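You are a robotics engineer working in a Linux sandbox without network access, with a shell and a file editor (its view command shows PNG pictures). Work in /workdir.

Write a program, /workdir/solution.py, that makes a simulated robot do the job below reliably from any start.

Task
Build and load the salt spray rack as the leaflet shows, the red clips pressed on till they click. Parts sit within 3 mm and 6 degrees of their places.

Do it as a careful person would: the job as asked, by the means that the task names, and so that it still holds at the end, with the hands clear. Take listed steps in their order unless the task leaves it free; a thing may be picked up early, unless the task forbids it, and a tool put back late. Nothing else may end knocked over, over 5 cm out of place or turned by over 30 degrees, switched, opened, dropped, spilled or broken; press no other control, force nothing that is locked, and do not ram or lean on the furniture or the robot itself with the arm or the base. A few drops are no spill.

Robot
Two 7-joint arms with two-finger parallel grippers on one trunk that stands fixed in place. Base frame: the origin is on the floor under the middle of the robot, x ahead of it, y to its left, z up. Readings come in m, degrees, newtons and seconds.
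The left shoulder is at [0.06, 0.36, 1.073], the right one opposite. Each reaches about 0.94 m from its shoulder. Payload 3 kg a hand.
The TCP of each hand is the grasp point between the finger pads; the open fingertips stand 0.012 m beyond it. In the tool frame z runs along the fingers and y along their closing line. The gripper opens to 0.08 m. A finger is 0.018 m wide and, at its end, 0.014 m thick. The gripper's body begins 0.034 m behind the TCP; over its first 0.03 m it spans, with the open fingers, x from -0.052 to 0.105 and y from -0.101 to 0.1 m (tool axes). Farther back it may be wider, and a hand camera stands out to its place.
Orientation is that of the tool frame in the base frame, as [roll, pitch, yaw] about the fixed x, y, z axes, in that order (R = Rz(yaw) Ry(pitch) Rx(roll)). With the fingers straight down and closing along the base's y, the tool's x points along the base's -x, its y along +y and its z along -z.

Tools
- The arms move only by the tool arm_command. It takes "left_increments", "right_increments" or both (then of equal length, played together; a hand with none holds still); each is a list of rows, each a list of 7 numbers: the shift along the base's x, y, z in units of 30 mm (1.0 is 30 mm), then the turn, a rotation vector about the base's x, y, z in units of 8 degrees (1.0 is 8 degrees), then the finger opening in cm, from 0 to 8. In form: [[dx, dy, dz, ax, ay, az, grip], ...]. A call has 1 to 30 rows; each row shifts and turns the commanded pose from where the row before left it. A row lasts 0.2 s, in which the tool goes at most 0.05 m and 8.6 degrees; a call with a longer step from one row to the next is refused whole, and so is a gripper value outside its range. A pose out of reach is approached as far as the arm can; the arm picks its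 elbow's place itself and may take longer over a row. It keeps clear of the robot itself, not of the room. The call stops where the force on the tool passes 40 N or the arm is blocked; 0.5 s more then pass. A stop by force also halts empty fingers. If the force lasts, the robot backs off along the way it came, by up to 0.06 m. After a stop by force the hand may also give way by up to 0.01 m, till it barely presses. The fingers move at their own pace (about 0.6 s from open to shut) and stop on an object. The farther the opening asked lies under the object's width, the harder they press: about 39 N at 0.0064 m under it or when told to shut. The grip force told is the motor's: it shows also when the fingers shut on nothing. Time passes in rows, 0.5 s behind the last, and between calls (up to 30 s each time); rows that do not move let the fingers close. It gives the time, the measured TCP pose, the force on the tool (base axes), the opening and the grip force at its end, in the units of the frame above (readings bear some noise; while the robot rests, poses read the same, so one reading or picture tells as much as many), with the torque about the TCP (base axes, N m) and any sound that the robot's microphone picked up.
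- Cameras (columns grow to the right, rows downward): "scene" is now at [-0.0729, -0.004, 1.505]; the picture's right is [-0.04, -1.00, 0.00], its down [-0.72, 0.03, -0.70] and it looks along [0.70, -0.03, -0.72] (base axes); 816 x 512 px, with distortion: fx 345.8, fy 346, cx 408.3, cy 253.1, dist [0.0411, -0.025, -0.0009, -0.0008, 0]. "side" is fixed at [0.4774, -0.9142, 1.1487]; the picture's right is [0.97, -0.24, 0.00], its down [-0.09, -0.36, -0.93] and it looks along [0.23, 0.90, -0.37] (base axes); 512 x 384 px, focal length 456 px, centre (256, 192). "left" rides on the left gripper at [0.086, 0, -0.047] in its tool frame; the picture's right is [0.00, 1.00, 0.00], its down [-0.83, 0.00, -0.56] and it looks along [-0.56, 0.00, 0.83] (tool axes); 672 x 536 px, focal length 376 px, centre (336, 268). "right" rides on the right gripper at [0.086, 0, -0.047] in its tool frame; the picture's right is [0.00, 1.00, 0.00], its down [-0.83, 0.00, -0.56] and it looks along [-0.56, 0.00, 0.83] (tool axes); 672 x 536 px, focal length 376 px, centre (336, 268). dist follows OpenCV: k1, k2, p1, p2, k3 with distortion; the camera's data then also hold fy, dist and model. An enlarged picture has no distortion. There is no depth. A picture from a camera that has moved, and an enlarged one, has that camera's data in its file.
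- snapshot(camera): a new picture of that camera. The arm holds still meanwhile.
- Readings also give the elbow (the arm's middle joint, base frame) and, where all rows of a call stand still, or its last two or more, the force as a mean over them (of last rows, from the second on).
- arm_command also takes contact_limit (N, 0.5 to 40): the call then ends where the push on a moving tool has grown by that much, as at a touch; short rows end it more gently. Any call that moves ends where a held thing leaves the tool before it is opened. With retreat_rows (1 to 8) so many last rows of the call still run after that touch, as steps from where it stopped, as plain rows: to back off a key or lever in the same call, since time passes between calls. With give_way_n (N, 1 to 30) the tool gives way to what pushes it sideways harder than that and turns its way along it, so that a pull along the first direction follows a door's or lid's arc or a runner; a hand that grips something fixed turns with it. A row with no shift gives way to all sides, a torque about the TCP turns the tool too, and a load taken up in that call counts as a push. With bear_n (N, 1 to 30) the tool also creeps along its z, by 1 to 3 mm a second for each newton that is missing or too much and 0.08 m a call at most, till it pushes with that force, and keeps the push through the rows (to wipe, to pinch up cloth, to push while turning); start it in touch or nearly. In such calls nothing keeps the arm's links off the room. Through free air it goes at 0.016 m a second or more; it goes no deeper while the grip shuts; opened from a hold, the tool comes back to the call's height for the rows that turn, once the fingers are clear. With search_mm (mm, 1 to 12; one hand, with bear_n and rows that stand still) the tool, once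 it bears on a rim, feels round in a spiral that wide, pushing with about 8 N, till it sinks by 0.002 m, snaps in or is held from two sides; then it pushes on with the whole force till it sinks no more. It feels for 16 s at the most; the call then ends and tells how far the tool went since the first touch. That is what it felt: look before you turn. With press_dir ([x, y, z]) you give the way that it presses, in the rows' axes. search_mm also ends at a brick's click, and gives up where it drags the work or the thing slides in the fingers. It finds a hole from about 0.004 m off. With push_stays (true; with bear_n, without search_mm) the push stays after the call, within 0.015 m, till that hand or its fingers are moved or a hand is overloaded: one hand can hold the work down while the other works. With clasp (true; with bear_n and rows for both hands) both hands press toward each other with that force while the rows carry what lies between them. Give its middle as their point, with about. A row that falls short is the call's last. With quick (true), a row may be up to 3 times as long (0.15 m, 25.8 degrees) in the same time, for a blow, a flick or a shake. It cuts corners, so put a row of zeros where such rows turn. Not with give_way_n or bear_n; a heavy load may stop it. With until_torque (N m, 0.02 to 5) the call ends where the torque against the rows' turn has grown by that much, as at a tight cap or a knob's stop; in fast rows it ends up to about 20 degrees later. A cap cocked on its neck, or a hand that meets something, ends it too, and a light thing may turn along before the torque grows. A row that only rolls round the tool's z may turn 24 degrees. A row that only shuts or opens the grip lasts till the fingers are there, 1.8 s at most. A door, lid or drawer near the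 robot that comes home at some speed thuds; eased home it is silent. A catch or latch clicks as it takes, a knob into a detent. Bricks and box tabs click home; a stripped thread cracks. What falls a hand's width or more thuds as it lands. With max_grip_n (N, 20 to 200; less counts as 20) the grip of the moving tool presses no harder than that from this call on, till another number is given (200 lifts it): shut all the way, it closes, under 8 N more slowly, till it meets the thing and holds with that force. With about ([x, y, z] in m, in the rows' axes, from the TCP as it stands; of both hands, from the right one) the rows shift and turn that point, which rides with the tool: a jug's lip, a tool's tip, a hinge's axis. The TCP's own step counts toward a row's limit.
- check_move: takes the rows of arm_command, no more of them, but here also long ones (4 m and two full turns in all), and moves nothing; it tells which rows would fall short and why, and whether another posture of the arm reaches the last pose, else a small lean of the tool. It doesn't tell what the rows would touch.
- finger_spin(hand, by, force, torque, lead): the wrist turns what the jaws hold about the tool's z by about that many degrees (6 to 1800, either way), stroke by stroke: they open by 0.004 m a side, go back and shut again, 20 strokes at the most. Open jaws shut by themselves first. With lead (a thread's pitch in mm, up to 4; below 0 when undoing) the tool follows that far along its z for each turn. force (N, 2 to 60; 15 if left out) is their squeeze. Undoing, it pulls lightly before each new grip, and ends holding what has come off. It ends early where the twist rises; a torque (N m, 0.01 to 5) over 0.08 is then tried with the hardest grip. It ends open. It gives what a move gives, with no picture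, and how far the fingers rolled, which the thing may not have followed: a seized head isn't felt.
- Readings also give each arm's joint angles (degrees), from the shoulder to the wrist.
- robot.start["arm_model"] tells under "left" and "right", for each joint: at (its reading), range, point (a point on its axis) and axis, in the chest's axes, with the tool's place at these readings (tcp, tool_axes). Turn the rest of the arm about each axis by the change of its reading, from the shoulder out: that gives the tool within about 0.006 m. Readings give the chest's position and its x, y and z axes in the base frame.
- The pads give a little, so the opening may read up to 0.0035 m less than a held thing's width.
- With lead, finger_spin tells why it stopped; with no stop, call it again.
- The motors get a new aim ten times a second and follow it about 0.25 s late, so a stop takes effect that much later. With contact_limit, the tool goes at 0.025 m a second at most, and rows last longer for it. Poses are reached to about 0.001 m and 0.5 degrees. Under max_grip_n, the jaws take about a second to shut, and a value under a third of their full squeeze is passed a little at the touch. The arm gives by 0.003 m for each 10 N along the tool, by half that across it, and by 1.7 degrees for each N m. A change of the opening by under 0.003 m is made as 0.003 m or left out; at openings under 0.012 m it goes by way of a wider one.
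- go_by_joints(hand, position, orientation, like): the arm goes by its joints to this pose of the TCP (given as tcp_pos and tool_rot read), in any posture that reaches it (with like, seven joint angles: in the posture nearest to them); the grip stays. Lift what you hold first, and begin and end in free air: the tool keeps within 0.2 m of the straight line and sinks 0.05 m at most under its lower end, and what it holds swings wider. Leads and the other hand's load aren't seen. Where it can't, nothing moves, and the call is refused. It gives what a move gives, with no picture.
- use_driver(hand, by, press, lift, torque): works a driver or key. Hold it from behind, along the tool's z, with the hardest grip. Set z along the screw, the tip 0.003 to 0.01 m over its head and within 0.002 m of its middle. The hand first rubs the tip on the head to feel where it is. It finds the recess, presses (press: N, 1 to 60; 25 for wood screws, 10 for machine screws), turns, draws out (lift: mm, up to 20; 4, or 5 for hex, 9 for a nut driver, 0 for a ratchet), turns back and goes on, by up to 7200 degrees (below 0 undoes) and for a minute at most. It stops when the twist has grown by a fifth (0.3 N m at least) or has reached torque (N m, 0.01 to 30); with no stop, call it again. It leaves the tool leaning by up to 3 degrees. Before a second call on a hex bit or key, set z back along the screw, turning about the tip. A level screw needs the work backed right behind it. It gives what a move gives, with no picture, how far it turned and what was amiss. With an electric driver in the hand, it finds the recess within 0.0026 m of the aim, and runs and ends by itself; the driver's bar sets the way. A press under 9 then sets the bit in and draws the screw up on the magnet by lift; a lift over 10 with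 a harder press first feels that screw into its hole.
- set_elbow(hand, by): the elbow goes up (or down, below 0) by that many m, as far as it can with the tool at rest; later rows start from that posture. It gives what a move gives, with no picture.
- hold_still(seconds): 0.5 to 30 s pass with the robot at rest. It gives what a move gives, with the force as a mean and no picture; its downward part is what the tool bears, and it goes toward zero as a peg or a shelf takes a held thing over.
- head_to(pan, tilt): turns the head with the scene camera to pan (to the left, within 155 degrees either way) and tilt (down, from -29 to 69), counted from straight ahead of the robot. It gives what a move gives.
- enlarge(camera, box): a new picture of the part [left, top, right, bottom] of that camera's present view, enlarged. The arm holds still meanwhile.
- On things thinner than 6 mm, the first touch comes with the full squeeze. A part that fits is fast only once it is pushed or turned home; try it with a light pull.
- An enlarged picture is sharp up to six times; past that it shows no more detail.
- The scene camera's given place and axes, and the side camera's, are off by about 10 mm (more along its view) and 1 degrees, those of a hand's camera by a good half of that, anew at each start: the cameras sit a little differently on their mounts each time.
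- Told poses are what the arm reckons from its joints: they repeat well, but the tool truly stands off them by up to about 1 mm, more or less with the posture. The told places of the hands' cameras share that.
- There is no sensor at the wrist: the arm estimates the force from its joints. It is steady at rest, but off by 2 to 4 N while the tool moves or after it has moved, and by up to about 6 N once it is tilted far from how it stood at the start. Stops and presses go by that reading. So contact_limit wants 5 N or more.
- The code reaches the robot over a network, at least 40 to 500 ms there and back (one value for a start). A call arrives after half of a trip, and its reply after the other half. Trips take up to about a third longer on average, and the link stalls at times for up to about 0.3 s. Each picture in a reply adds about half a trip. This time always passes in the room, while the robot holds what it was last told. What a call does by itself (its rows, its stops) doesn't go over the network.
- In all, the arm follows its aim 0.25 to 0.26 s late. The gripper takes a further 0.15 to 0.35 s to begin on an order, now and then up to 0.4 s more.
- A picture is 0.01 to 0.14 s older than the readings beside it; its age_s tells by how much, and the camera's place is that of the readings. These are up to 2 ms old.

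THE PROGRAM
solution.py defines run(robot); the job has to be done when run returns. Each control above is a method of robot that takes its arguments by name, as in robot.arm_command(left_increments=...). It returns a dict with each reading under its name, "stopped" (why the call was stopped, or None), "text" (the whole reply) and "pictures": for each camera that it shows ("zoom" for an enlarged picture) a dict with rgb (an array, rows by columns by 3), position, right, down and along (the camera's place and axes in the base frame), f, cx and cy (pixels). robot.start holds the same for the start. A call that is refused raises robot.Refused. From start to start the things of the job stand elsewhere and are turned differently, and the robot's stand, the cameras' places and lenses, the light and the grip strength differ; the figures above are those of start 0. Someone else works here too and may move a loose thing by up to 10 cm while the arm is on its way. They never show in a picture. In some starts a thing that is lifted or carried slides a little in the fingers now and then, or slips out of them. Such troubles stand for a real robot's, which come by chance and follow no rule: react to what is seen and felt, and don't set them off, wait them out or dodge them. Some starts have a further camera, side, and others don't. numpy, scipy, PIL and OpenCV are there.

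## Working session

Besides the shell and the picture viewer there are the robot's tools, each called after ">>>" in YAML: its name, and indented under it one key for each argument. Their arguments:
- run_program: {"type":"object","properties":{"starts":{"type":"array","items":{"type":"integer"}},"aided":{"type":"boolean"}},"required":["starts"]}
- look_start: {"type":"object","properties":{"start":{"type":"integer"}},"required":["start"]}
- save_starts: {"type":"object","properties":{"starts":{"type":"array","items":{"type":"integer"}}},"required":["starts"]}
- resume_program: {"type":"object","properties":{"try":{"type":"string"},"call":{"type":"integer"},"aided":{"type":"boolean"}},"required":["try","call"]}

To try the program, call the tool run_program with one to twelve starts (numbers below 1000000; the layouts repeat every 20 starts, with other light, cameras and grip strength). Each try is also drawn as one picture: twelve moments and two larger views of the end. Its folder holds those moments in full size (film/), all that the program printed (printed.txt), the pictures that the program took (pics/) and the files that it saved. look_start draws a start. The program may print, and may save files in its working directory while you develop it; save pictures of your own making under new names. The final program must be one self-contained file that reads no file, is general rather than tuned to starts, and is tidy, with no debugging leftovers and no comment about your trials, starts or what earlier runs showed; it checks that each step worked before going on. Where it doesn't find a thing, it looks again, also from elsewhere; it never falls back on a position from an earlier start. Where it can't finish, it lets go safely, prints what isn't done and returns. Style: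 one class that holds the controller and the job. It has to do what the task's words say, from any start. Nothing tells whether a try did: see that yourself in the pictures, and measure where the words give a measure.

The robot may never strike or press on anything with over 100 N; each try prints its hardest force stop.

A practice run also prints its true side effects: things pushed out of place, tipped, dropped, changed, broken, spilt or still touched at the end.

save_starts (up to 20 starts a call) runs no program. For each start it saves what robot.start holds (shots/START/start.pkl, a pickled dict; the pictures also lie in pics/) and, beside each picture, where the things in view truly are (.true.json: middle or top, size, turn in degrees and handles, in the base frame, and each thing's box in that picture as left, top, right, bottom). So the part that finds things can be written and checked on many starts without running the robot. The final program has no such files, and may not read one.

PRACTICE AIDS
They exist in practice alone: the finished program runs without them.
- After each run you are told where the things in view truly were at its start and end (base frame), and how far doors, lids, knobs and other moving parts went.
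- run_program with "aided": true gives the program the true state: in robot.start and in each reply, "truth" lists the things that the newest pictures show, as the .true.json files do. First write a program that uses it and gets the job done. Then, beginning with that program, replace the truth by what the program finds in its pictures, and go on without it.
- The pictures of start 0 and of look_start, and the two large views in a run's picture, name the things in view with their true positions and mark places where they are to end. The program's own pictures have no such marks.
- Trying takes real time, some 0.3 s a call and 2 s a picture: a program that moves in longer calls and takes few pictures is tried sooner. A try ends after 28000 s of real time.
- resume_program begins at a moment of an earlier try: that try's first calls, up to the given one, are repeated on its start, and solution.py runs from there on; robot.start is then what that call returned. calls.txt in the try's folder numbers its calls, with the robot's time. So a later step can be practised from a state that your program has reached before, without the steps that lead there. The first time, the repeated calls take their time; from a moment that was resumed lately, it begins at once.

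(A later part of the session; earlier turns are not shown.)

```bash
cd /workdir; cat src/h_plan.py
```

```text
# ---------------------------------------------------------------------------------------------
# Planning: which hand and which grip take a part from where it lies to its seat
# ---------------------------------------------------------------------------------------------

WIDE_OPEN = 0.08
REGRIP_COST = 6
BENCH_FRONT, BENCH_SIDE = 0.22, 0.6


def make_room(things, base, snags=()):
    """Maps of the heights of some things on the bench, as they are and with growing margins.
    snags: the tool poses at which moves have failed."""
    heights = height_map(things, base[2, 3])
    return Record(base=base, snags=snags, bare=heights,
                  tight=widened(heights, 2), loose=widened(heights, 7), wide=widened(heights, 22))


def brink(base, points):
    """The risk that a part which falls at some points leaves the bench: 1 at its edge."""
    x, y, _ = np.moveaxis(carry(inverse(base), points), -1, 0)
    return np.exp(-np.minimum(BENCH_FRONT + x, BENCH_SIDE - np.abs(y)) / 0.05)


def ways(kind, grips, gives, up):
    """The tool poses and costs, by twin, give and grip, of all ways to put a hand on a part."""
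    square = kind.twins[:, None, None] @ grips.tools
    pads, slopes = pose((square @ PAD)[..., :3, 3]), gives[:, None]
    tools = pads @ turn(unit(np.cross(square[..., :3, 1], up)), slopes) @ inverse(pads) @ square
    return tools, np.broadcast_to(grips.costs + (slopes / 5) ** 2, tools.shape[:3])


def squared(where, grip, share):
    """A part's pose in the tool's frame once the closing pads have centred it for a grip, and
    turned it a share of the way to it."""
    closing, pads = where[:3, :3] @ grip[:3, 1], PAD[:3, 3]
    square = PAD @ turn(unit(np.cross(closing, Y)), share * np.arccos(min(closing[1], 1)) / DEG) @ inverse(PAD) @ where
    return pose(Y * (pads - (square @ grip @ PAD)[:3, 3])) @ square


def lift_needed(room, tools, openings):
    """How much higher the hand has to be to keep clear of things, and to keep well clear."""
    fingers, palm = carry(tools, finger_points(openings)), carry(tools, PALM_POINTS)
    return (np.maximum(0.7 * MM - headroom(room.tight, fingers), 4 * MM - headroom(room.loose, palm)),
            np.maximum(-headroom(room.loose, fingers), 10 * MM - headroom(room.wide, palm)))


def least_openings(form, axes, tools, widths):
    """How wide the fingers must open to come straight down over a part (infinite if they cannot)."""
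    alone, openings = pose((0.8, 0, 0), axes), np.full(len(tools), np.inf)
    room = make_room([Record(shape=form, pose=alone)], pose(-Z))
    for extra in np.array([8, 12, 17, 24, 32, 44]) * MM:
        left = np.flatnonzero(np.isinf(openings) & (widths + extra <= WIDE_OPEN))
        left = left[lift_needed(room, alone @ tools[left], widths[left] + extra - 1.5 * MM)[0] <= 0]
        openings[left] = widths[left] + extra
    return openings


def within_reach(arm, tools):
    return norm(carry(tools, -0.207 * Z) - arm.points[0]) < 0.81


def posture_cost(arm, room, tools):
    """The strain of an arm at some tool poses, how near its wrist comes to things, and how like
    they are to those that have failed."""
    joints, strain = solve_arm(arm, tools)
    for snag in room.snags:
        closing, fingers = (norm(np.cross(tools[:, :3, k], snag[:3, k])) for k in (1, 2))
        apart = norm(tools[:, :2, 3] - snag[:2, 3])
        strain += 9 * np.exp(-(apart / 0.02) ** 2 - (closing / 0.4) ** 2 - (fingers / 0.5) ** 2)
    spare = headroom(room.wide, wrist_points(arm, joints))
    return strain + np.where(spare > 5 * MM, 2 * np.exp(-spare.clip(0) / 0.02), np.inf)


def rate(arm, room, kind, grips, gives, places, lift):
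    """All ways in which a hand has the room and the reach to hold a part at one of some places,
    if need be staying higher by up to lift. The places differ by a shift and a turn about z."""
    tools, costs = ways(kind, grips, gives, places[0][2, :3])
    lean = np.arccos(np.clip(-(places[0] @ tools)[..., 2, 2], -1, 1)) / DEG
    twin, give, grip = np.nonzero(lean < 68)
    tools, costs = tools[twin, give, grip], (costs + (lean / 35) ** 2)[twin, give, grip]
    place, way = np.nonzero(within_reach(arm, places[:, None] @ tools))
    openings = grips.openings[grip]
    unset = np.unique(way[np.isinf(openings[way])])
    openings[unset] = least_openings(kind.shape, places[0][:3, :3], tools[unset], grips.widths[grip[unset]])
    place, way = (a[np.isfinite(openings[way])] for a in (place, way))
    needed, wanted = lift_needed(room, places[place] @ tools[way], openings[way])
    place, way, needed, wanted = (a[needed <= lift] for a in (place, way, needed.clip(0), wanted))
    at, cost = pose(np.outer(needed, Z)) @ places[place] @ tools[way], costs[way]
    if len(way):
        cost = cost + posture_cost(arm, room, at) + np.sqrt(needed / MM) + 1.5 * (wanted > needed + 2 * MM)
    return Record(cost=cost, tool=at, place=place, twin=twin[way], give=gives[give[way]], grip=grip[way],
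                  opening=openings[way], lift=needed)


def cheapest(options, extra=0):
    """The best one of some rated ways, or None."""
    costs = options.cost + extra
    if not np.isfinite(costs).any():
        return None
    best = costs.argmin()
    return Record(**{**{key: values[best] for key, values in vars(options).items()}, "cost": costs[best]})


def least_by(groups, count, costs):
    least = np.full(count, np.inf)
    np.minimum.at(least, groups, costs)
    return least


def rate_taking(arm, room, thing):
    """The ways to take a part. Those in which a finger hardly gets down to it cost more."""
    kind, height = thing.kind, np.ptp(carry(thing.pose, thing.shape.corners)[:, 2])
    options = rate(arm, room, kind, kind.grips, kind.gives, thing.pose[None], min(5 * MM, 0.7 * MM + 0.35 * height))
    short = options.lift + kind.grips.widths[options.grip] / 2 * np.abs(np.sin(options.give * DEG))
    options.cost += np.maximum(0, short / MM - 4) ** 2
    return options


def rate_seating(arm, room, kind, grips, seat):
    options = rate(arm, room, kind, grips, kind.gives[:3], seat[None], kind.drop)
    options.cost += np.abs(options.give)
    return options


def rate_parking(arm, room, kind, grips, lot):
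    return rate(arm, room, kind, grips, kind.gives[:1], lot.places, lot.drop)


def parking_lots(arms, room, thing, seat):
    """Good free places on the bench to put a part down on its way to a seat, in groups that lie
    alike. Without a seat they are well away from where the part lay."""
    kind, form, base, lots = thing.kind, thing.shape, room.base, []
    spots = np.array(list(product(range(-180, 150, 15), range(-540, 541, 20), [0]))) * MM
    at, yaws = carry(base, spots), np.arange(0, 360, 30)
    apart = norm(at - middle_of(thing))
    detour = 12 * np.exp(-(apart / 0.1) ** 2) + apart if seat is None else 2 * (apart + norm(at - seat[:3, 3]))
    far = [(np.maximum(0, norm((at - arm.points[0])[:, :2]) - 0.62) / 0.07) ** 2 for arm in arms.values()]
    for rest, rest_cost in zip(kind.rests, kind.rest_costs):
        lying = rest @ pose(-(form.low + form.high) / 2)
        lying[2, 3] -= lowest(form, lying)
        alike = (np.abs((lying @ kind.twins)[:, 2, :3] - lying[2, :3]).max(1) < 0.01).sum()
        places = base @ pose(spots) @ turn(Z, yaws[yaws < 360 / alike])[:, None] @ lying
        points = carry(places, sparse(form.edges.at, 10 * MM))
        floor = ground(room.bare, points).min(-1)
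        places[..., 2, 3] += floor - base[2, 3]
        costs = REGRIP_COST + rest_cost + detour + 8 * brink(base, points).max(-1) \
            + 1.5 * (ground(room.wide, points).max(-1) > floor + MM) + (floor > base[2, 3] + MM)
        costs[(ground(room.loose, points).max(-1) > floor + MM) | (floor > base[2, 3] + 10 * MM)] = np.inf
        chosen = sorted({(i, k) for i, row in enumerate(costs) for strain in (*far, sum(far))
                         for k in spread_out(at, row + strain, 4)})
        if chosen:
            chosen = tuple(np.transpose(chosen))
            lots.append(Record(places=places[chosen], costs=costs[chosen],
                               drop=5 * MM if lying[2, 3] < 12 * MM else MM))
    return lots


def spread_out(spots, costs, count):
    """Yields the indices of some cheap spots that are not next to each other."""
    for _ in range(count):
        if np.isfinite(costs.min()):
            yield costs.argmin()
            costs = np.where(norm(spots - spots[costs.argmin()]) < 0.06, np.inf, costs)


def onward_costs(arms, room, kind, seat, lots):
    """For each hand and grip, what it costs to get a part to its seat from there, by way of some
    lots if need be; without a seat, to one of the lots. Notes the same for the lots' places."""
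    count, onward = len(kind.grips.costs), {}
    for hand in HANDS:
        onward[hand] = np.full(count, np.inf)
        if seat is not None:
            options = rate_seating(arms[hand], room, kind, kind.grips, seat)
            onward[hand] = least_by(options.grip, count, options.cost)
    holds = [(lot, hand, rate_parking(arms[hand], room, kind, kind.grips, lot)) for lot in lots for hand in HANDS]
    for lot in lots:
        lot.onward = lot.costs + (0 if seat is None else np.inf)
    for _ in range(4):
        for lot, hand, hold in holds:
            lot.onward = np.minimum(lot.onward, lot.costs + least_by(hold.place, len(lot.places), hold.cost + onward[hand][hold.grip]))
        for lot, hand, hold in holds:
            onward[hand] = np.minimum(onward[hand], least_by(hold.grip, count, hold.cost + lot.onward[hold.place]))
    return onward


def plan_taking(arms, room, thing, seat):
    """The hand and the grip with which to start a part toward its seat, or None."""
    taking = {hand: rate_taking(arms[hand], room, thing) for hand in HANDS}
    for relay in (False, True):
        onward = onward_costs(arms, room, thing.kind, seat, parking_lots(arms, room, thing, seat) if relay else [])
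        moves = [Record(hand=hand, thing=thing, **vars(best)) for hand in HANDS
                 if (best := cheapest(taking[hand], onward[hand][taking[hand].grip]))]
        move = min(moves, key=lambda m: m.cost, default=None)
        if move and move.cost < 2 * REGRIP_COST or not any(np.isfinite(t.cost).any() for t in taking.values()):
            break
    return move


def is_held_well(held):
    """Whether a held part's pose is known well enough to seat it. Each setback raises the bar."""
    return held.share > 0.52 + 0.12 * held.setbacks


def plan_putting(arms, room, held, seat):
    """Where and how to put down a held part: in its seat, or at a place on its way there. Or None."""
    kind, arm = held.thing.kind, arms[held.hand]
    grip = Record(tools=inverse(held.pose)[None], widths=kind.grips.widths[[held.grip]],
                  openings=kind.grips.openings[[held.grip]], costs=np.zeros(1))
    moves = []
    if seat is not None and is_held_well(held) and (best := cheapest(rate_seating(arm, room, kind, grip, seat))):
        moves.append(Record(seated=True, goal=seat, **vars(best)))
    if not moves or moves[0].cost > 2 * REGRIP_COST:
        lots = parking_lots(arms, room, held.thing, seat)
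        onward_costs(arms, room, kind, seat, lots)
        for lot in lots:
            options = rate_parking(arm, room, kind, grip, lot)
            if best := cheapest(options, np.minimum(lot.onward, 99 + lot.costs)[options.place]):
                moves.append(Record(seated=False, goal=lot.places[best.place], **vars(best)))
    return min(moves, key=lambda m: m.cost, default=None)


def dragged(thing, spots, strokes):
    """The poses that a part goes through when some spots of it are drawn along by some strokes."""
    middle = middle_of(thing)
    spread = 1.5 * (norm((carry(thing.pose, thing.shape.skin) - middle)[:, :2]) ** 2).mean()
    step, moves = strokes / 6, [pose(np.broadcast_to(middle, spots.shape))]
    for _ in range(6):
        lever = (moves[-1][:, :3, :3] @ ((spots - middle) * (1, 1, 0))[..., None])[..., 0]
        spin = np.cross(lever, step) / (spread + norm(lever) ** 2)[:, None]
        moves.append(pose(moves[-1][:, :3, 3] + step - np.cross(spin, lever), (turn(Z, spin[:, 2] / DEG) @ moves[-1])[:, :3, :3]))
    return np.array(moves) @ pose(-middle) @ thing.pose


def shoving_cost(room, swept, lengths):
    """How badly a part would shove other things, or rub them along, on each of some drags."""
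    deep = [(ground(-widened(-room.bare, depth), swept) > swept[..., 2] + 2 * MM).any(-1) for depth in (2, 7, 13, 21)]
    rubs = (ground(room.bare, swept) > room.base[2, 3] + 2 * MM).any(-1)
    return lengths * (150 * deep[0].mean(0) + 100 * rubs.mean(0)) + np.dot((1, 3, 6, 30), np.any(deep, 1))


def level_steps(count, least, most):
    """Random horizontal vectors with lengths in a range."""
    return turn(Z, RANDOM.uniform(0, 360, count))[:, :3, 0] * RANDOM.uniform(least, most, (count, 1))


def presses(arm, room, thing):
    """Random spots on top of a part, and poses in which the shut fingers can press on them."""
    count, skin, own = 12000, carry(thing.pose, thing.shape.skin), height_map([thing], 0)
    tops = skin[(skin[:, 2] > ground(own, skin) - MM) & (skin[:, 2] < 3 * MM - ground(widened(-own, 3), skin))]
    spots = RANDOM.choice(tops if len(tops) else skin[[skin[:, 2].argmax()]], count)
    tools = tool_pose(np.zeros(3), level_steps(count, 0, 55 * DEG), RANDOM.uniform(-np.pi, np.pi, count))
    tips = carry(tools, box(18, 29, (12, 12)) * MM)
    tools[:, :3, 3] = spots - tips[np.arange(count), tips[..., 2].argmin(1)]
    good = np.flatnonzero(within_reach(arm, tools))[:3000]
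    good = good[headroom(own, carry(tools[good], np.r_[finger_points(0), PALM_POINTS])) > -1.5 * MM]
    good = good[lift_needed(room, tools[good], 0)[0] <= 0]
    good = good[np.isfinite(posture_cost(arm, room, tools[good]))] if len(good) else good
    return spots[good], tools[good]


def rate_dragging(arm, room, thing):
    """Random strokes of the shut fingers, pressed on top of a part."""
    spots, tools = presses(arm, room, thing)
    if not len(spots):
        return Record(cost=np.zeros(0))
    some, strokes = RANDOM.integers(len(spots), size=4000), level_steps(4000, 0.02, 0.16)
    spots, tools, shifts = spots[some], tools[some], np.linspace(0, strokes, 7)
    sinking = Z * np.clip(spots[:, 2:] - room.base[2, 3] - 13 * MM, 0, 14 * MM)
    blocked = np.any([lift_needed(room, pose(shift - sinking) @ tools, 0)[0] > 0 for shift in shifts[2:]], 0)
    poses = dragged(thing, spots, strokes)
    swept = carry(poses, sparse(thing.shape.edges.at, 8 * MM))
    nearest = norm((swept[-1] - arm.points[0])[..., :2]).min(-1)
    cost = sum(shoving_cost(room, points[1:], norm(strokes)) for points in (swept, swept[0] + shifts[:, :, None])) \
        + 12 * brink(room.base, swept[-1]).max(-1) + 20 * norm(strokes) + 200 * np.maximum(0, nearest - 0.77) \
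        + sum(posture_cost(arm, room, pose(shift) @ tools) for shift in shifts[[0, -1]]) / 3
    return Record(cost=np.where(blocked, np.inf, cost), tool=tools, stroke=strokes, result=poses[-1])


def come_to_rest(room, thing, move):
    """The part as it will lie after a drag, which tips it over if it stands on a narrow side."""
    skin, where = carry(thing.pose, thing.shape.skin), move.result
    headings = turn(Z, np.arange(0, 360, 2))[:, :3, 0]
    widths = np.ptp(skin @ headings.T, axis=0) + (headings @ unit(move.stroke) < 0.8)
    if np.ptp(skin[:, 2]) > 1.5 * widths.min():
        middle = middle_of(thing)
        where = pose(middle + move.stroke) @ turn(np.cross(Z, headings[widths.argmin()]), 90) @ pose(-middle) @ thing.pose
    where = levelled(thing.kind, where)
    where[2, 3] -= headroom(room.bare, carry(where, thing.shape.edges.at)).clip(0)
    return Record(kind=thing.kind, shape=thing.shape, pose=where)


def taking_cost(arms, room, thing):
    return 1.5 * min(rate_taking(arm, room, thing).cost.min(initial=70) for arm in arms.values())


def plan_dragging(arms, room, thing):
    """A stroke that drags or tips a part to where it is easier to take, or None."""
    best = None
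    for hand, arm in arms.items():
        options = rate_dragging(arm, room, thing)
        for _ in range(600):
            move = cheapest(options)
            if not move or best and move.cost > best.cost:
                break
            ends = carry(options.result, thing.shape.corners)
            options.cost[norm(ends - carry(move.result, thing.shape.corners)).max(-1) < 0.015] = np.inf
            move.cost += taking_cost(arms, room, come_to_rest(room, thing, move))
            if not best or move.cost < best.cost:
                best = Record(hand=hand, thing=thing, **vars(move))
    return best
```

```bash
cd /workdir; sed -n 1,450p src/k_robot.py
```

```text
# ---------------------------------------------------------------------------------------------
# The controller and the job
# ---------------------------------------------------------------------------------------------

BENCH_HEIGHT = 0.74
SURE, LIKELY = 0.62, 0.52
AT_EASE = turn(Z, -60) @ DOWN
ARM_STIFFNESS = 1500
ROW_UNITS = np.repeat([0.03, 8 * DEG], 3)
BAR_SHIFTS = np.array([1.2 * Y, -1.2 * Y, 2.4 * Y, -2.4 * Y, 1.5 * X, -1.5 * X]) * MM


class Setback(Exception):
    """A move did not work out, and may be tried again."""


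class Stuck(Exception):
    """The job cannot go on."""


def errors(shift, spin):
    """Expected errors in mm and degrees, as a slack for a fit."""
    return np.r_[np.multiply(shift, MM), np.multiply(spin, DEG)]


def raised(where, height, axis=Z):
    return pose(axis * height) @ where


def is_in_place(kind, where, meant):
    middle, spin = (kind.shape.low + kind.shape.high) / 2, between(meant, where)[3:]
    spin = np.cross(spin, meant[:3, 2]) if kind.twins is ROUND else spin
    return norm((carry(where, middle) - carry(meant, middle)) / (1, 1, 1.25)) < 3.6 * MM and norm(spin) < 5 * DEG


def is_easy(move):
    return move is not None and move.cost < 45


class RackBuilder:
    def __init__(self, robot):
        self.robot, self.state = robot, robot.start
        chest = pose(self.state["chest position"], np.array(self.state["chest axes"]).T)
        self.arms = {hand: make_arm(self.state["arm_model"][hand], chest) for hand in HANDS}
        self.sizes = {name: np.array(p["rgb"].shape[1::-1]) for name, p in self.state["pictures"].items()}
        self.lenses = {hand: Record(pose=np.eye(4), grey=np.full(3, 150.0), f=self.state["pictures"][hand]["f"])
                       for hand in HANDS}
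        self.offsets = {hand: np.zeros(6) for hand in HANDS}
        self.jaws = {hand: WIDE_OPEN for hand in HANDS}
        self.things, self.base, self.bench, self.homes = [], None, BENCH_HEIGHT, {}
        self.held, self.working, self.sounds = None, None, ""
        self.last_seen, self.mirages, self.snags, self.doubts = {}, [], [], []

    # -- Readings and motion --------------------------------------------------------------------

    def told(self, hand):
        axes = Rotation.from_euler("xyz", self.state[hand + "_tool_rot"], degrees=True).as_matrix()
        return pose(self.state[hand + "_tcp_pos"], axes)

    def tool(self, hand):
        """The tool's pose, in agreement with the last picture of its camera."""
        return nudged(self.told(hand), self.offsets[hand])

    def joints(self, hand):
        return np.array(self.state[hand + "_joint angles"]) * DEG

    def opening(self, hand):
        return self.state[hand + "_opening"]

    def force(self, hand):
        return np.array(self.state[hand + "_wrist_force"])

    def drive(self, hand, tools, openings=None, **options):
        """Takes a hand through some poses, one a row. Tells whether nothing stopped it."""
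        openings = [self.jaws[hand]] * len(tools) if openings is None else openings
        for first in range(0, len(tools), 30):
            chunk = np.array(tools[first:first + 30])
            steps = between(np.r_[[self.tool(hand)], chunk[:-1]], chunk) / ROW_UNITS
            steps /= np.maximum(1, np.maximum(norm(steps[:, :3]) / 1.6, norm(steps[:, 3:]) / 1.05))[:, None]
            rows = np.c_[steps, 100 * np.array(openings[first:first + 30])].round(6).tolist()
            self.state = self.robot.arm_command(**{hand + "_increments": rows}, **options)
            self.sounds += str(self.state.get("heard", ""))
            if self.state["stopped"]:
                return False
        return True

    def line(self, start, goal, step):
        """Poses along a straight line, a step apart at most."""
        way = between(start, goal)
        count = int(max(norm(way[:3]) / step, norm(way[3:]) / (7.5 * DEG))) + 1
        return [nudged(start, way * (i + 1) / count) for i in range(count)]

    def slide(self, hand, goal, step, **options):
        return self.drive(hand, self.line(self.tool(hand), goal, step) + [goal], **options)

    def set_jaws(self, hand, opening, **options):
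        self.jaws[hand] = opening
        self.drive(hand, [self.tool(hand)], **options)

    def twist_to(self, hand, tools, joints):
        """The turn about the vertical that gets a hand to some poses within its last joint's range."""
        change = lean_and_twist(tools)[1] - lean_and_twist(self.tool(hand))[1]
        by_joint = self.arms[hand].twist_sign * (joints[..., 6] - self.joints(hand)[6])
        return change + 2 * np.pi * np.round((by_joint - change) / (2 * np.pi))

    def hand_points(self, hand, opening):
        """Points of a hand and of what it holds, in its tool frame."""
        points = np.r_[PALM_POINTS, finger_points(self.opening(hand)), finger_points(opening)]
        if self.held and self.held.hand == hand:
            points = np.r_[points, carry(self.held.pose, sparse(self.held.thing.shape.edges.at, 8 * MM))]
        return points

    def others(self, *some):
        """All known things but some, and but the one that is held."""
        return [t for t in self.things if not any(t is s for s in (*some, self.held and self.held.thing))]

    def room(self, *gone):
        return make_room(self.others(*gone), self.base.pose, self.snags)

    def route(self, hand, goal, opening):
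        """Poses that lead from over a hand's place to over a goal, clear of all on the bench, within
        the arm's reach, and with a held part well inside the bench's edges."""
        arm, start, points = self.arms[hand], self.tool(hand), self.hand_points(hand, opening)
        heights = np.maximum(widened(height_map(self.others(), self.bench), 25), self.bench + 0.05)
        (lean, twist), end_lean = lean_and_twist(start), lean_and_twist(goal)[0]
        change = self.twist_to(hand, goal, solve_arm(arm, goal[None])[0][0])
        shift = goal[:3, 3] - start[:3, 3]
        count = int(max(norm(shift) / 0.03, (abs(change) + norm(end_lean - lean)) / (8 * DEG))) + 2
        t = np.linspace(0, 1, count + 1)[:, None]
        routes = []
        for pull in (0, 0.03, 0.07, 0.12, 0.2, *(-0.04, -0.08, -0.12) * bool(self.held)):
            at = start[:3, 3] + t * shift
            at += pull * (1 - np.abs(2 * t - 1) ** 3) * unit((arm.points[0] - at) * (1, 1, 0))
            route = tool_pose(at, lean + t * (end_lean - lean), twist + t[:, 0] * change)
            floor = at[:, 2] + 0.02 - headroom(heights, carry(route, points))
            floor = ndimage.maximum_filter1d(np.maximum(floor, at[:, 2]), 3)
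            route[:, 2, 3] = (floor - 0.015 * np.abs(np.subtract.outer(*[np.arange(count + 1)] * 2))).max(1)
            risk = 0.1 + brink(self.base.pose, at[1:]) if self.held else np.ones(count)
            routes.append((np.isinf(solve_arm(arm, route[1:-1])[1]).sum() + norm(np.diff(at, axis=0)) @ risk, route))
        return min(routes, key=lambda r: r[0])[1]

    def cross(self, hand, goal, opening=None):
        """Takes a hand straight up, across, where its fingers go to an opening, and straight down."""
        before, after = self.jaws[hand], self.jaws[hand] if opening is None else opening
        route = self.route(hand, goal, after)
        up = self.line(self.tool(hand), route[0], 0.03)
        across = [p for a, b in zip(route, route[1:]) for p in self.line(a, b, 0.04)]
        across += across[-1:] * ((6 if after != before else 0) - len(across))
        rest = across + self.line(route[-1], goal, 0.013) + [goal] * 2
        self.jaws[hand] = after
        if not self.drive(hand, up + rest, [before] * len(up) + [after] * len(rest)):
            raise Setback("the hand was stopped on its way")
        if norm(between(self.tool(hand), goal)[:3]) > 3 * MM:
            self.slide(hand, goal, 0.01)

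    def travel(self, hand, goal, opening=None):
        """Takes a hand to a goal, with the other one out of the way and the elbow up."""
        if self.working != hand or abs(self.joints(hand)[2]) > 75 * DEG:
            self.withdraw(self.working or HANDS[hand == "left"])
            self.working = hand
            self.unwind(hand)
        self.cross(hand, goal, opening)

    def withdraw(self, hand):
        self.working, shoulder = hand, self.arms[hand].points[0]
        self.cross(hand, pose(shoulder + (0.36, 0.25 * shoulder[1], 0)) @ AT_EASE)

    def unwind(self, hand):
        """Brings an arm forward, high over the bench, in its easiest posture."""
        ready = pose(self.arms[hand].points[0] + (0.57, 0, -0.06)) @ AT_EASE
        with suppress(self.robot.Refused):
            self.state = self.robot.go_by_joints(
                hand=hand, position=ready[:3, 3].tolist(),
                orientation=Rotation.from_matrix(ready[:3, :3]).as_euler("xyz", degrees=True).tolist(),
                like=(solve_arm(self.arms[hand], ready[None])[0][0] / DEG).tolist())

    # -- Looking --------------------------------------------------------------------------------

    def look(self, hand, points=None):
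        """A view through a hand's camera, enlarged on some points if any are given."""
        lens, size = self.lenses[hand], self.sizes[hand]
        frame = np.r_[0, 0, size]
        if points is not None:
            whole = Record(camera=self.tool(hand) @ CAMERA @ lens.pose, f=lens.f, centre=size / 2)
            pixels = project(whole, points)[0].clip(0, size)
            half = size / 2 * np.clip(((np.ptp(pixels, axis=0) + 90) / size).max(), 0.35, 1)
            middle = np.clip((pixels.min(0) + pixels.max(0)) / 2, half, size - half)
            frame = np.r_[middle - half, middle + half].round().astype(int)
        view = make_view(self.robot.enlarge(camera=hand, box=frame.tolist())["pictures"]["zoom"], lens)
        self.offsets[hand] = between(self.told(hand), view.told @ inverse(CAMERA))
        view.fingers = [Record(shape=FINGER, pose=self.tool(hand) @ p) for p in finger_poses(self.opening(hand))]
        return view

    def viewpoints(self, hand, aim, distance, count, twist_apart=0):
        """Tool poses that show a point from well spread directions, in a handy order."""
        around, slope, roll = np.array(list(product(range(0, 360, 30), (8, 22, 36), range(0, 360, 30)))).T
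        around = around + RANDOM.uniform(0, 30)
        eyes = pose(aim) @ turn(Z, around) @ turn(Y, slope) @ turn(Z, roll) @ pose(Z * distance) @ DOWN
        tools = eyes @ inverse(CAMERA)
        joints, cost = solve_arm(self.arms[hand], tools)
        twist = self.twist_to(hand, tools, joints) / DEG
        cost = cost + (norm(lean_and_twist(tools)[0]) / (35 * DEG)) ** 2 + np.abs(twist) / 150
        heights = widened(height_map(self.others(), self.bench + 0.06), 25)
        cost[headroom(heights, carry(tools, self.hand_points(hand, WIDE_OPEN))) < 0.02] = np.inf
        chosen = []
        while len(chosen) < count and np.isfinite(cost.min()):
            chosen.append(cost.argmin())
            apart = norm(eyes[:, :3, 2] - eyes[chosen[-1], :3, 2]) / DEG
            cost = cost + 8 * np.exp(-(apart / 28) ** 2) + twist_apart * np.exp(-((twist - twist[chosen[-1]]) / 60) ** 2)
        chosen.sort(key=lambda i: twist[i])
        return tools[chosen[::-1] if chosen and abs(twist[chosen[-1]]) < abs(twist[chosen[0]]) else chosen]

    def look_around(self, hand, aim, distance, count, points=None, twist_apart=0):
        views = []
        for tool in self.viewpoints(hand, aim, distance, count, twist_apart):
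            self.travel(hand, tool, None if self.held else WIDE_OPEN)
            views.append(self.look(hand, points))
            if self.held:
                views[-1].fingers.append(Record(shape=self.held.thing.shape, pose=self.tool(hand) @ self.held.pose))
        return views

    def nearer_hand(self, point):
        return min(HANDS, key=lambda hand: norm(self.arms[hand].points[0] - point) - 0.03 * (hand == self.working))

    # -- Finding things -------------------------------------------------------------------------

    def find_mat(self):
        """Roughly where the green mat lies, from the head's camera."""
        for pan in (None, 0, 40, -40):
            if pan is not None:
                self.state = self.robot.head_to(pan=pan, tilt=45)
            picture = self.robot.enlarge(camera="scene", box=[0, 0, *self.sizes["scene"].tolist()])["pictures"]["zoom"]
            view = make_view(picture, Record(pose=np.eye(4), grey=np.median(picture["rgb"].reshape(-1, 3), 0)))
            pixels = np.argwhere(ndimage.binary_opening(tint(view, "green") > 0.5, iterations=2))[:, ::-1]
            rays = np.c_[(pixels - view.centre) / view.f, np.ones(len(pixels))] @ view.camera[:3, :3].T
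            points = view.camera[:3, 3] + rays * (self.bench - view.camera[2, 3]) / rays[:, 2:].clip(max=-0.1)
            if len(points) > 300:
                points = points[norm(points - np.median(points, 0)) < 0.4]
                return np.percentile(points, (1, 99), 0).mean(0)
        raise Stuck("the mat is not in sight")

    def calibrate(self, hand, aim):
        """Views the base from all round, to learn its pose and how the hand's camera truly sits.
        Returns the base, the views, and the view of the finger pads."""
        lens = self.lenses[hand]
        for _ in range(3):
            views = self.look_around(hand, aim, 0.32, 4, twist_apart=6)
            guess = best_guess([clues(v, "grey", [], 4) for v in views], RACK_BASE, aim, self.bench)
            trials = []
            for ahead in (0, -12, 12):
                base, lens.pose = Record(kind=RACK_BASE, shape=BASE, pose=guess, seat=None), at_mm(0, 0, ahead)
                for view in views:
                    view.sway.pose, view.camera = np.eye(4), view.told @ lens.pose
                adjust(views, [base], (12, 8, 5, 3, 2, 1.3))
                trials.append((support(views, BASE, base.pose), base, lens.pose))
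            _, base, lens.pose = max(trials, key=lambda trial: trial[0])
            pads = pad_view(views)
            adjust(views, [base], (4, 3, 2, 1.3, 1), [pads])
            if support(views, BASE, base.pose) > 0.58:
                plate = carry(base.pose, box((10, 70), 100, (PLATE, PLATE)) * MM)
                lens.grey = np.median(np.concatenate([pick(v.rgb, project(v, plate)[0]) for v in views]), 0)
                return base, views, pads
            lens.pose = np.eye(4)
        raise Stuck("the base is not in sight")

    def side_of(self, hand):
        return carry(self.base.pose, (-0.03, 0.31 if hand == "left" else -0.31, 0))

    def survey(self):
        """Finds the base, calibrates both cameras on it, and finds all that stands around it."""
        aim, views, pad_views = self.find_mat(), [], []
        self.things = [Record(shape=shape([unseen]), pose=pose(aim), seat=None)
                       for unseen in (box((170, 450), 700, (0, 270)), box(600, 1200, (0, 80)))]
        for hand in HANDS:
            self.base, near, pads = self.calibrate(hand, aim)
            aim, self.bench = self.base.pose[:3, 3], self.base.pose[2, 3]
            views += near + self.look_around(hand, self.side_of(hand), 0.38, 4)
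            pad_views.append(pads)
        self.things = [self.base]
        for kind in BOARDS:
            self.find_fixture(kind, views)
        adjust(views, self.things, (5, 3, 2, 1.3, 1), pad_views)
        self.bench = self.base.pose[2, 3]
        self.homes = {board.kind.name: middle_of(board) for board in self.boards()}
        for kind in CLUTTER:
            self.find_fixture(kind, views)
        self.find_parts(PARTS, views)
        for kind in PARTS:
            if self.missing(kind):
                self.search(kind)

    def search(self, kind):
        """Looks for the missing parts of a kind: where one was last seen, then all over the bench."""
        aims = [self.side_of("left"), self.side_of("right"), self.base.pose[:3, 3]]
        aims = [(aim, 0.34, 4) for aim in (aims if any(kind is k for k in FRAME_PARTS) else aims[1:] + aims[:1])]
        if kind.name in self.last_seen:
            aim = np.r_[self.last_seen.pop(kind.name)[:2], self.bench + 0.02]
            aims = [(aim, 0.27, 3)] + sorted(aims, key=lambda a: norm(a[0] - aim))
        for aim, distance, count in aims:
            views = self.look_around(self.nearer_hand(aim), aim, distance, count)
            self.recheck(views)
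            self.find_parts([k for k in PARTS if k is kind or k.name in self.last_seen], views)
            if not self.missing(kind):
                return

    def recheck(self, views):
        """Checks the boards and the loose parts that some views show, as they may have been pushed."""
        for thing in self.boards() + self.loose():
            others = self.others(thing)
            if sum(len(seen_edges(view, thing.shape, thing.pose, others).at) for view in views) < 130:
                continue
            where, share = fit(views, thing.shape, thing.pose, 3 * MM, others, errors((2, 2, 0.2), (0.1, 0.1, 0.7)))
            self.note("recheck", thing, views[0], where, share)
            if not thing.kind.fixture:
                if share < 0.42:
                    self.forget(thing, middle_of(thing))
            elif share > 0.6:
                thing.pose = where
            else:
                self.find_board(thing)

    def find_board(self, board):
        views = self.look_around(self.nearer_hand(middle_of(board)), middle_of(board), 0.38, 3)
        self.things = self.others(board)
        self.find_fixture(board.kind, views)
        if self.missing(board.kind):
            self.things.append(board)

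    def forget(self, thing, spot):
        self.things = [t for t in self.things if t is not thing]
        self.last_seen[thing.kind.name] = spot

    def of_kind(self, kind):
        return [t for t in self.things if t.kind is kind]

    def loose(self, kind=None):
        return [t for t in self.others() if t.seat is None and not t.kind.fixture and (kind is None or t.kind is kind)]

    def boards(self):
        return [board for kind in BOARDS for board in self.of_kind(kind)]

    def seated(self):
        return [t for t in self.things if t.seat is not None]

    def find_fixture(self, kind, views):
        """Searches some views for a board, or for one of the things that stand around."""
        evidence = [clues(v, kind.colour, [t for t in self.things if t.kind.blocks_view], 4) for v in views]
        score, best = 0, None
        for spot in islice(self.hot_spots(evidence, 0.012, 0.1), 9):
            where = best_guess(evidence, kind, spot, self.bench)
            where = fit(views, kind.shape, where, 8 * MM, slack=LEVEL * 0.03 + 1e-4)[0]
            (colour,), (edges,) = likeness(evidence, kind.shape, where[None])
            overlap = (gaps(carry(where, kind.shape.skin), self.things, 0.01) < 5 * MM).mean()
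            if colour > 0.1 and overlap < 0.4 and colour + edges > score:
                score, best = colour + edges, where
            if score > kind.sure:
                break
        if score > 0.7 * kind.sure:
            self.add(kind, best)

    def find_parts(self, kinds, views):
        """Searches some views for the parts of some kinds that are not known yet."""
        views, before = [without(v, self.things) for v in views], len(self.things)
        for kind in kinds:
            doubtful, known = [], len(self.things)
            masks = [t for t in self.things if t.kind.blocks_view]
            for score, where in chain(self.candidates(kind, views, masks),
                                      self.candidates(kind, views, [t for t in masks if t.kind.fixture])):
                doubtful.append((score, where))
                if score > SURE:
                    self.add(kind, where)
            for score, where in sorted(doubtful, key=lambda d: -d[0]):
                if score > LIKELY and self.missing(kind) and self.is_free(kind, where, self.mirages):
                    self.add(kind, where)
            views = [without(v, self.things[known:]) for v in views]
        self.sort_finishes([t for t in self.things[before:] if t.shape is BOLT], views)

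    def sort_finishes(self, bolts, views):
        """Deals the finishes out among some bolts by their colours."""
        kinds, shares = [bolt.kind for bolt in bolts], {}
        for kind in {k.name: k for k in kinds}.values():
            evidence = [clues(v, kind.colour, [], 1) for v in views]
            shares[kind.name] = likeness(evidence, BOLT, np.array([b.pose for b in bolts]))[0]
        if bolts:
            for kind, i in zip(kinds, linear_sum_assignment([-shares[k.name] for k in kinds])[1]):
                bolts[i].kind = kind

    def missing(self, kind):
        return kind.count - len(self.of_kind(kind))

    def is_free(self, kind, where, mirages=()):
        """Whether no known part already fills the room that a new one would take."""
        parts = [t for t in [*self.things, *mirages] if not t.kind.fixture]
        return (gaps(carry(where, kind.shape.skin), parts, 2 * MM) < MM).mean() < 0.3

    def add(self, kind, where):
        if not kind.fixture:
            where = settled(kind, where, height_map([t for t in self.things if t.kind.fixture], self.bench))
        self.things.append(Record(kind=kind, shape=kind.shape, pose=where, seat=None))

    def hot_spots(self, evidence, step, apart):
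        """Yields the places over the bench where the views agree best on a colour, outside known things."""
        cells = np.moveaxis(np.mgrid[-0.33:0.27:step, -0.66:0.66:step, 0.006:0.112:1.4 * step], 0, -1)
        grid = carry(self.base.pose, cells)
        heat = heat_map(evidence, grid)
        while heat.max() > 0.002:
            spot = grid.reshape(-1, 3)[heat.argmax()]
            known = gaps(spot, self.things, 0.01) < 3 * MM and step < 0.01
            heat[norm((grid - spot) * (1, 1, known)) < (0.012 if known else apart)] = 0
            if not known:
                yield spot

    def candidates(self, kind, views, masks):
        """Yields scored poses for a missing part: from the boards' places for it, then from the
        pictures, outside some masking things."""
        if not self.missing(kind):
            return
        evidence, heights = [clues(v, kind.colour, masks, 1) for v in views], height_map(self.others(), self.bench)
        guesses = [t.pose @ home for k, board, home in HOMES for t in self.things if k is kind and t.shape is board]
        if len(kind.twins) > 4:
            floor = np.moveaxis(np.mgrid[-0.33:0.27:0.003, -0.66:0.66:0.003, 0:0.009:0.008], 0, -1)
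            guesses = standing_guesses(evidence, kind.shape, carry(self.base.pose, floor))
        spots = islice(self.hot_spots(evidence, 0.006, 0.022), 14)
        for spot, guess in chain(((g[:3, 3], g) for g in guesses), ((s, None) for s in spots)):
            near = [c for c in evidence
                    if in_frame(c.view, project(c.view, spot)[0]) and norm(c.view.camera[:3, 3] - spot) < 0.55]
            if guess is None:
                guess = best_guess(near, kind, spot, self.bench)
            where, share = polish([c.view for c in near], kind, guess, self.things)
            afloat = headroom(heights, carry(where, kind.shape.edges.at)) > 0.02
            if self.is_free(kind, where):
                yield share + min(likeness(near, kind.shape, where[None])[0][0] - 0.4, 0) - 0.15 * afloat, where
            if not self.missing(kind):
                return

    # -- Close looks ----------------------------------------------------------------------------

    def confirm(self, hand, thing, least=0.58):
        """Measures a part from the hand over it, and forgets it if too few of its edges show."""
        view, others = self.look(hand, carry(thing.pose, thing.shape.corners)), self.others(thing)
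        slack, about = errors((2, 2, 0.3), (1, 1, 4)), pose(middle_of(thing))
        where, share = fit([view], thing.shape, thing.pose, 3 * MM, others, slack, about)
        if share < 0.8:
            wider = fit([view], thing.shape, where, 6 * MM, others, slack * (1 + LEVEL), about)
            where, share = wider if wider[1] > max(share + 0.1, 0.75) else (where, share)
        self.note("confirm", thing, view, where, share)
        if share < least:
            self.mirages.append(thing)
```

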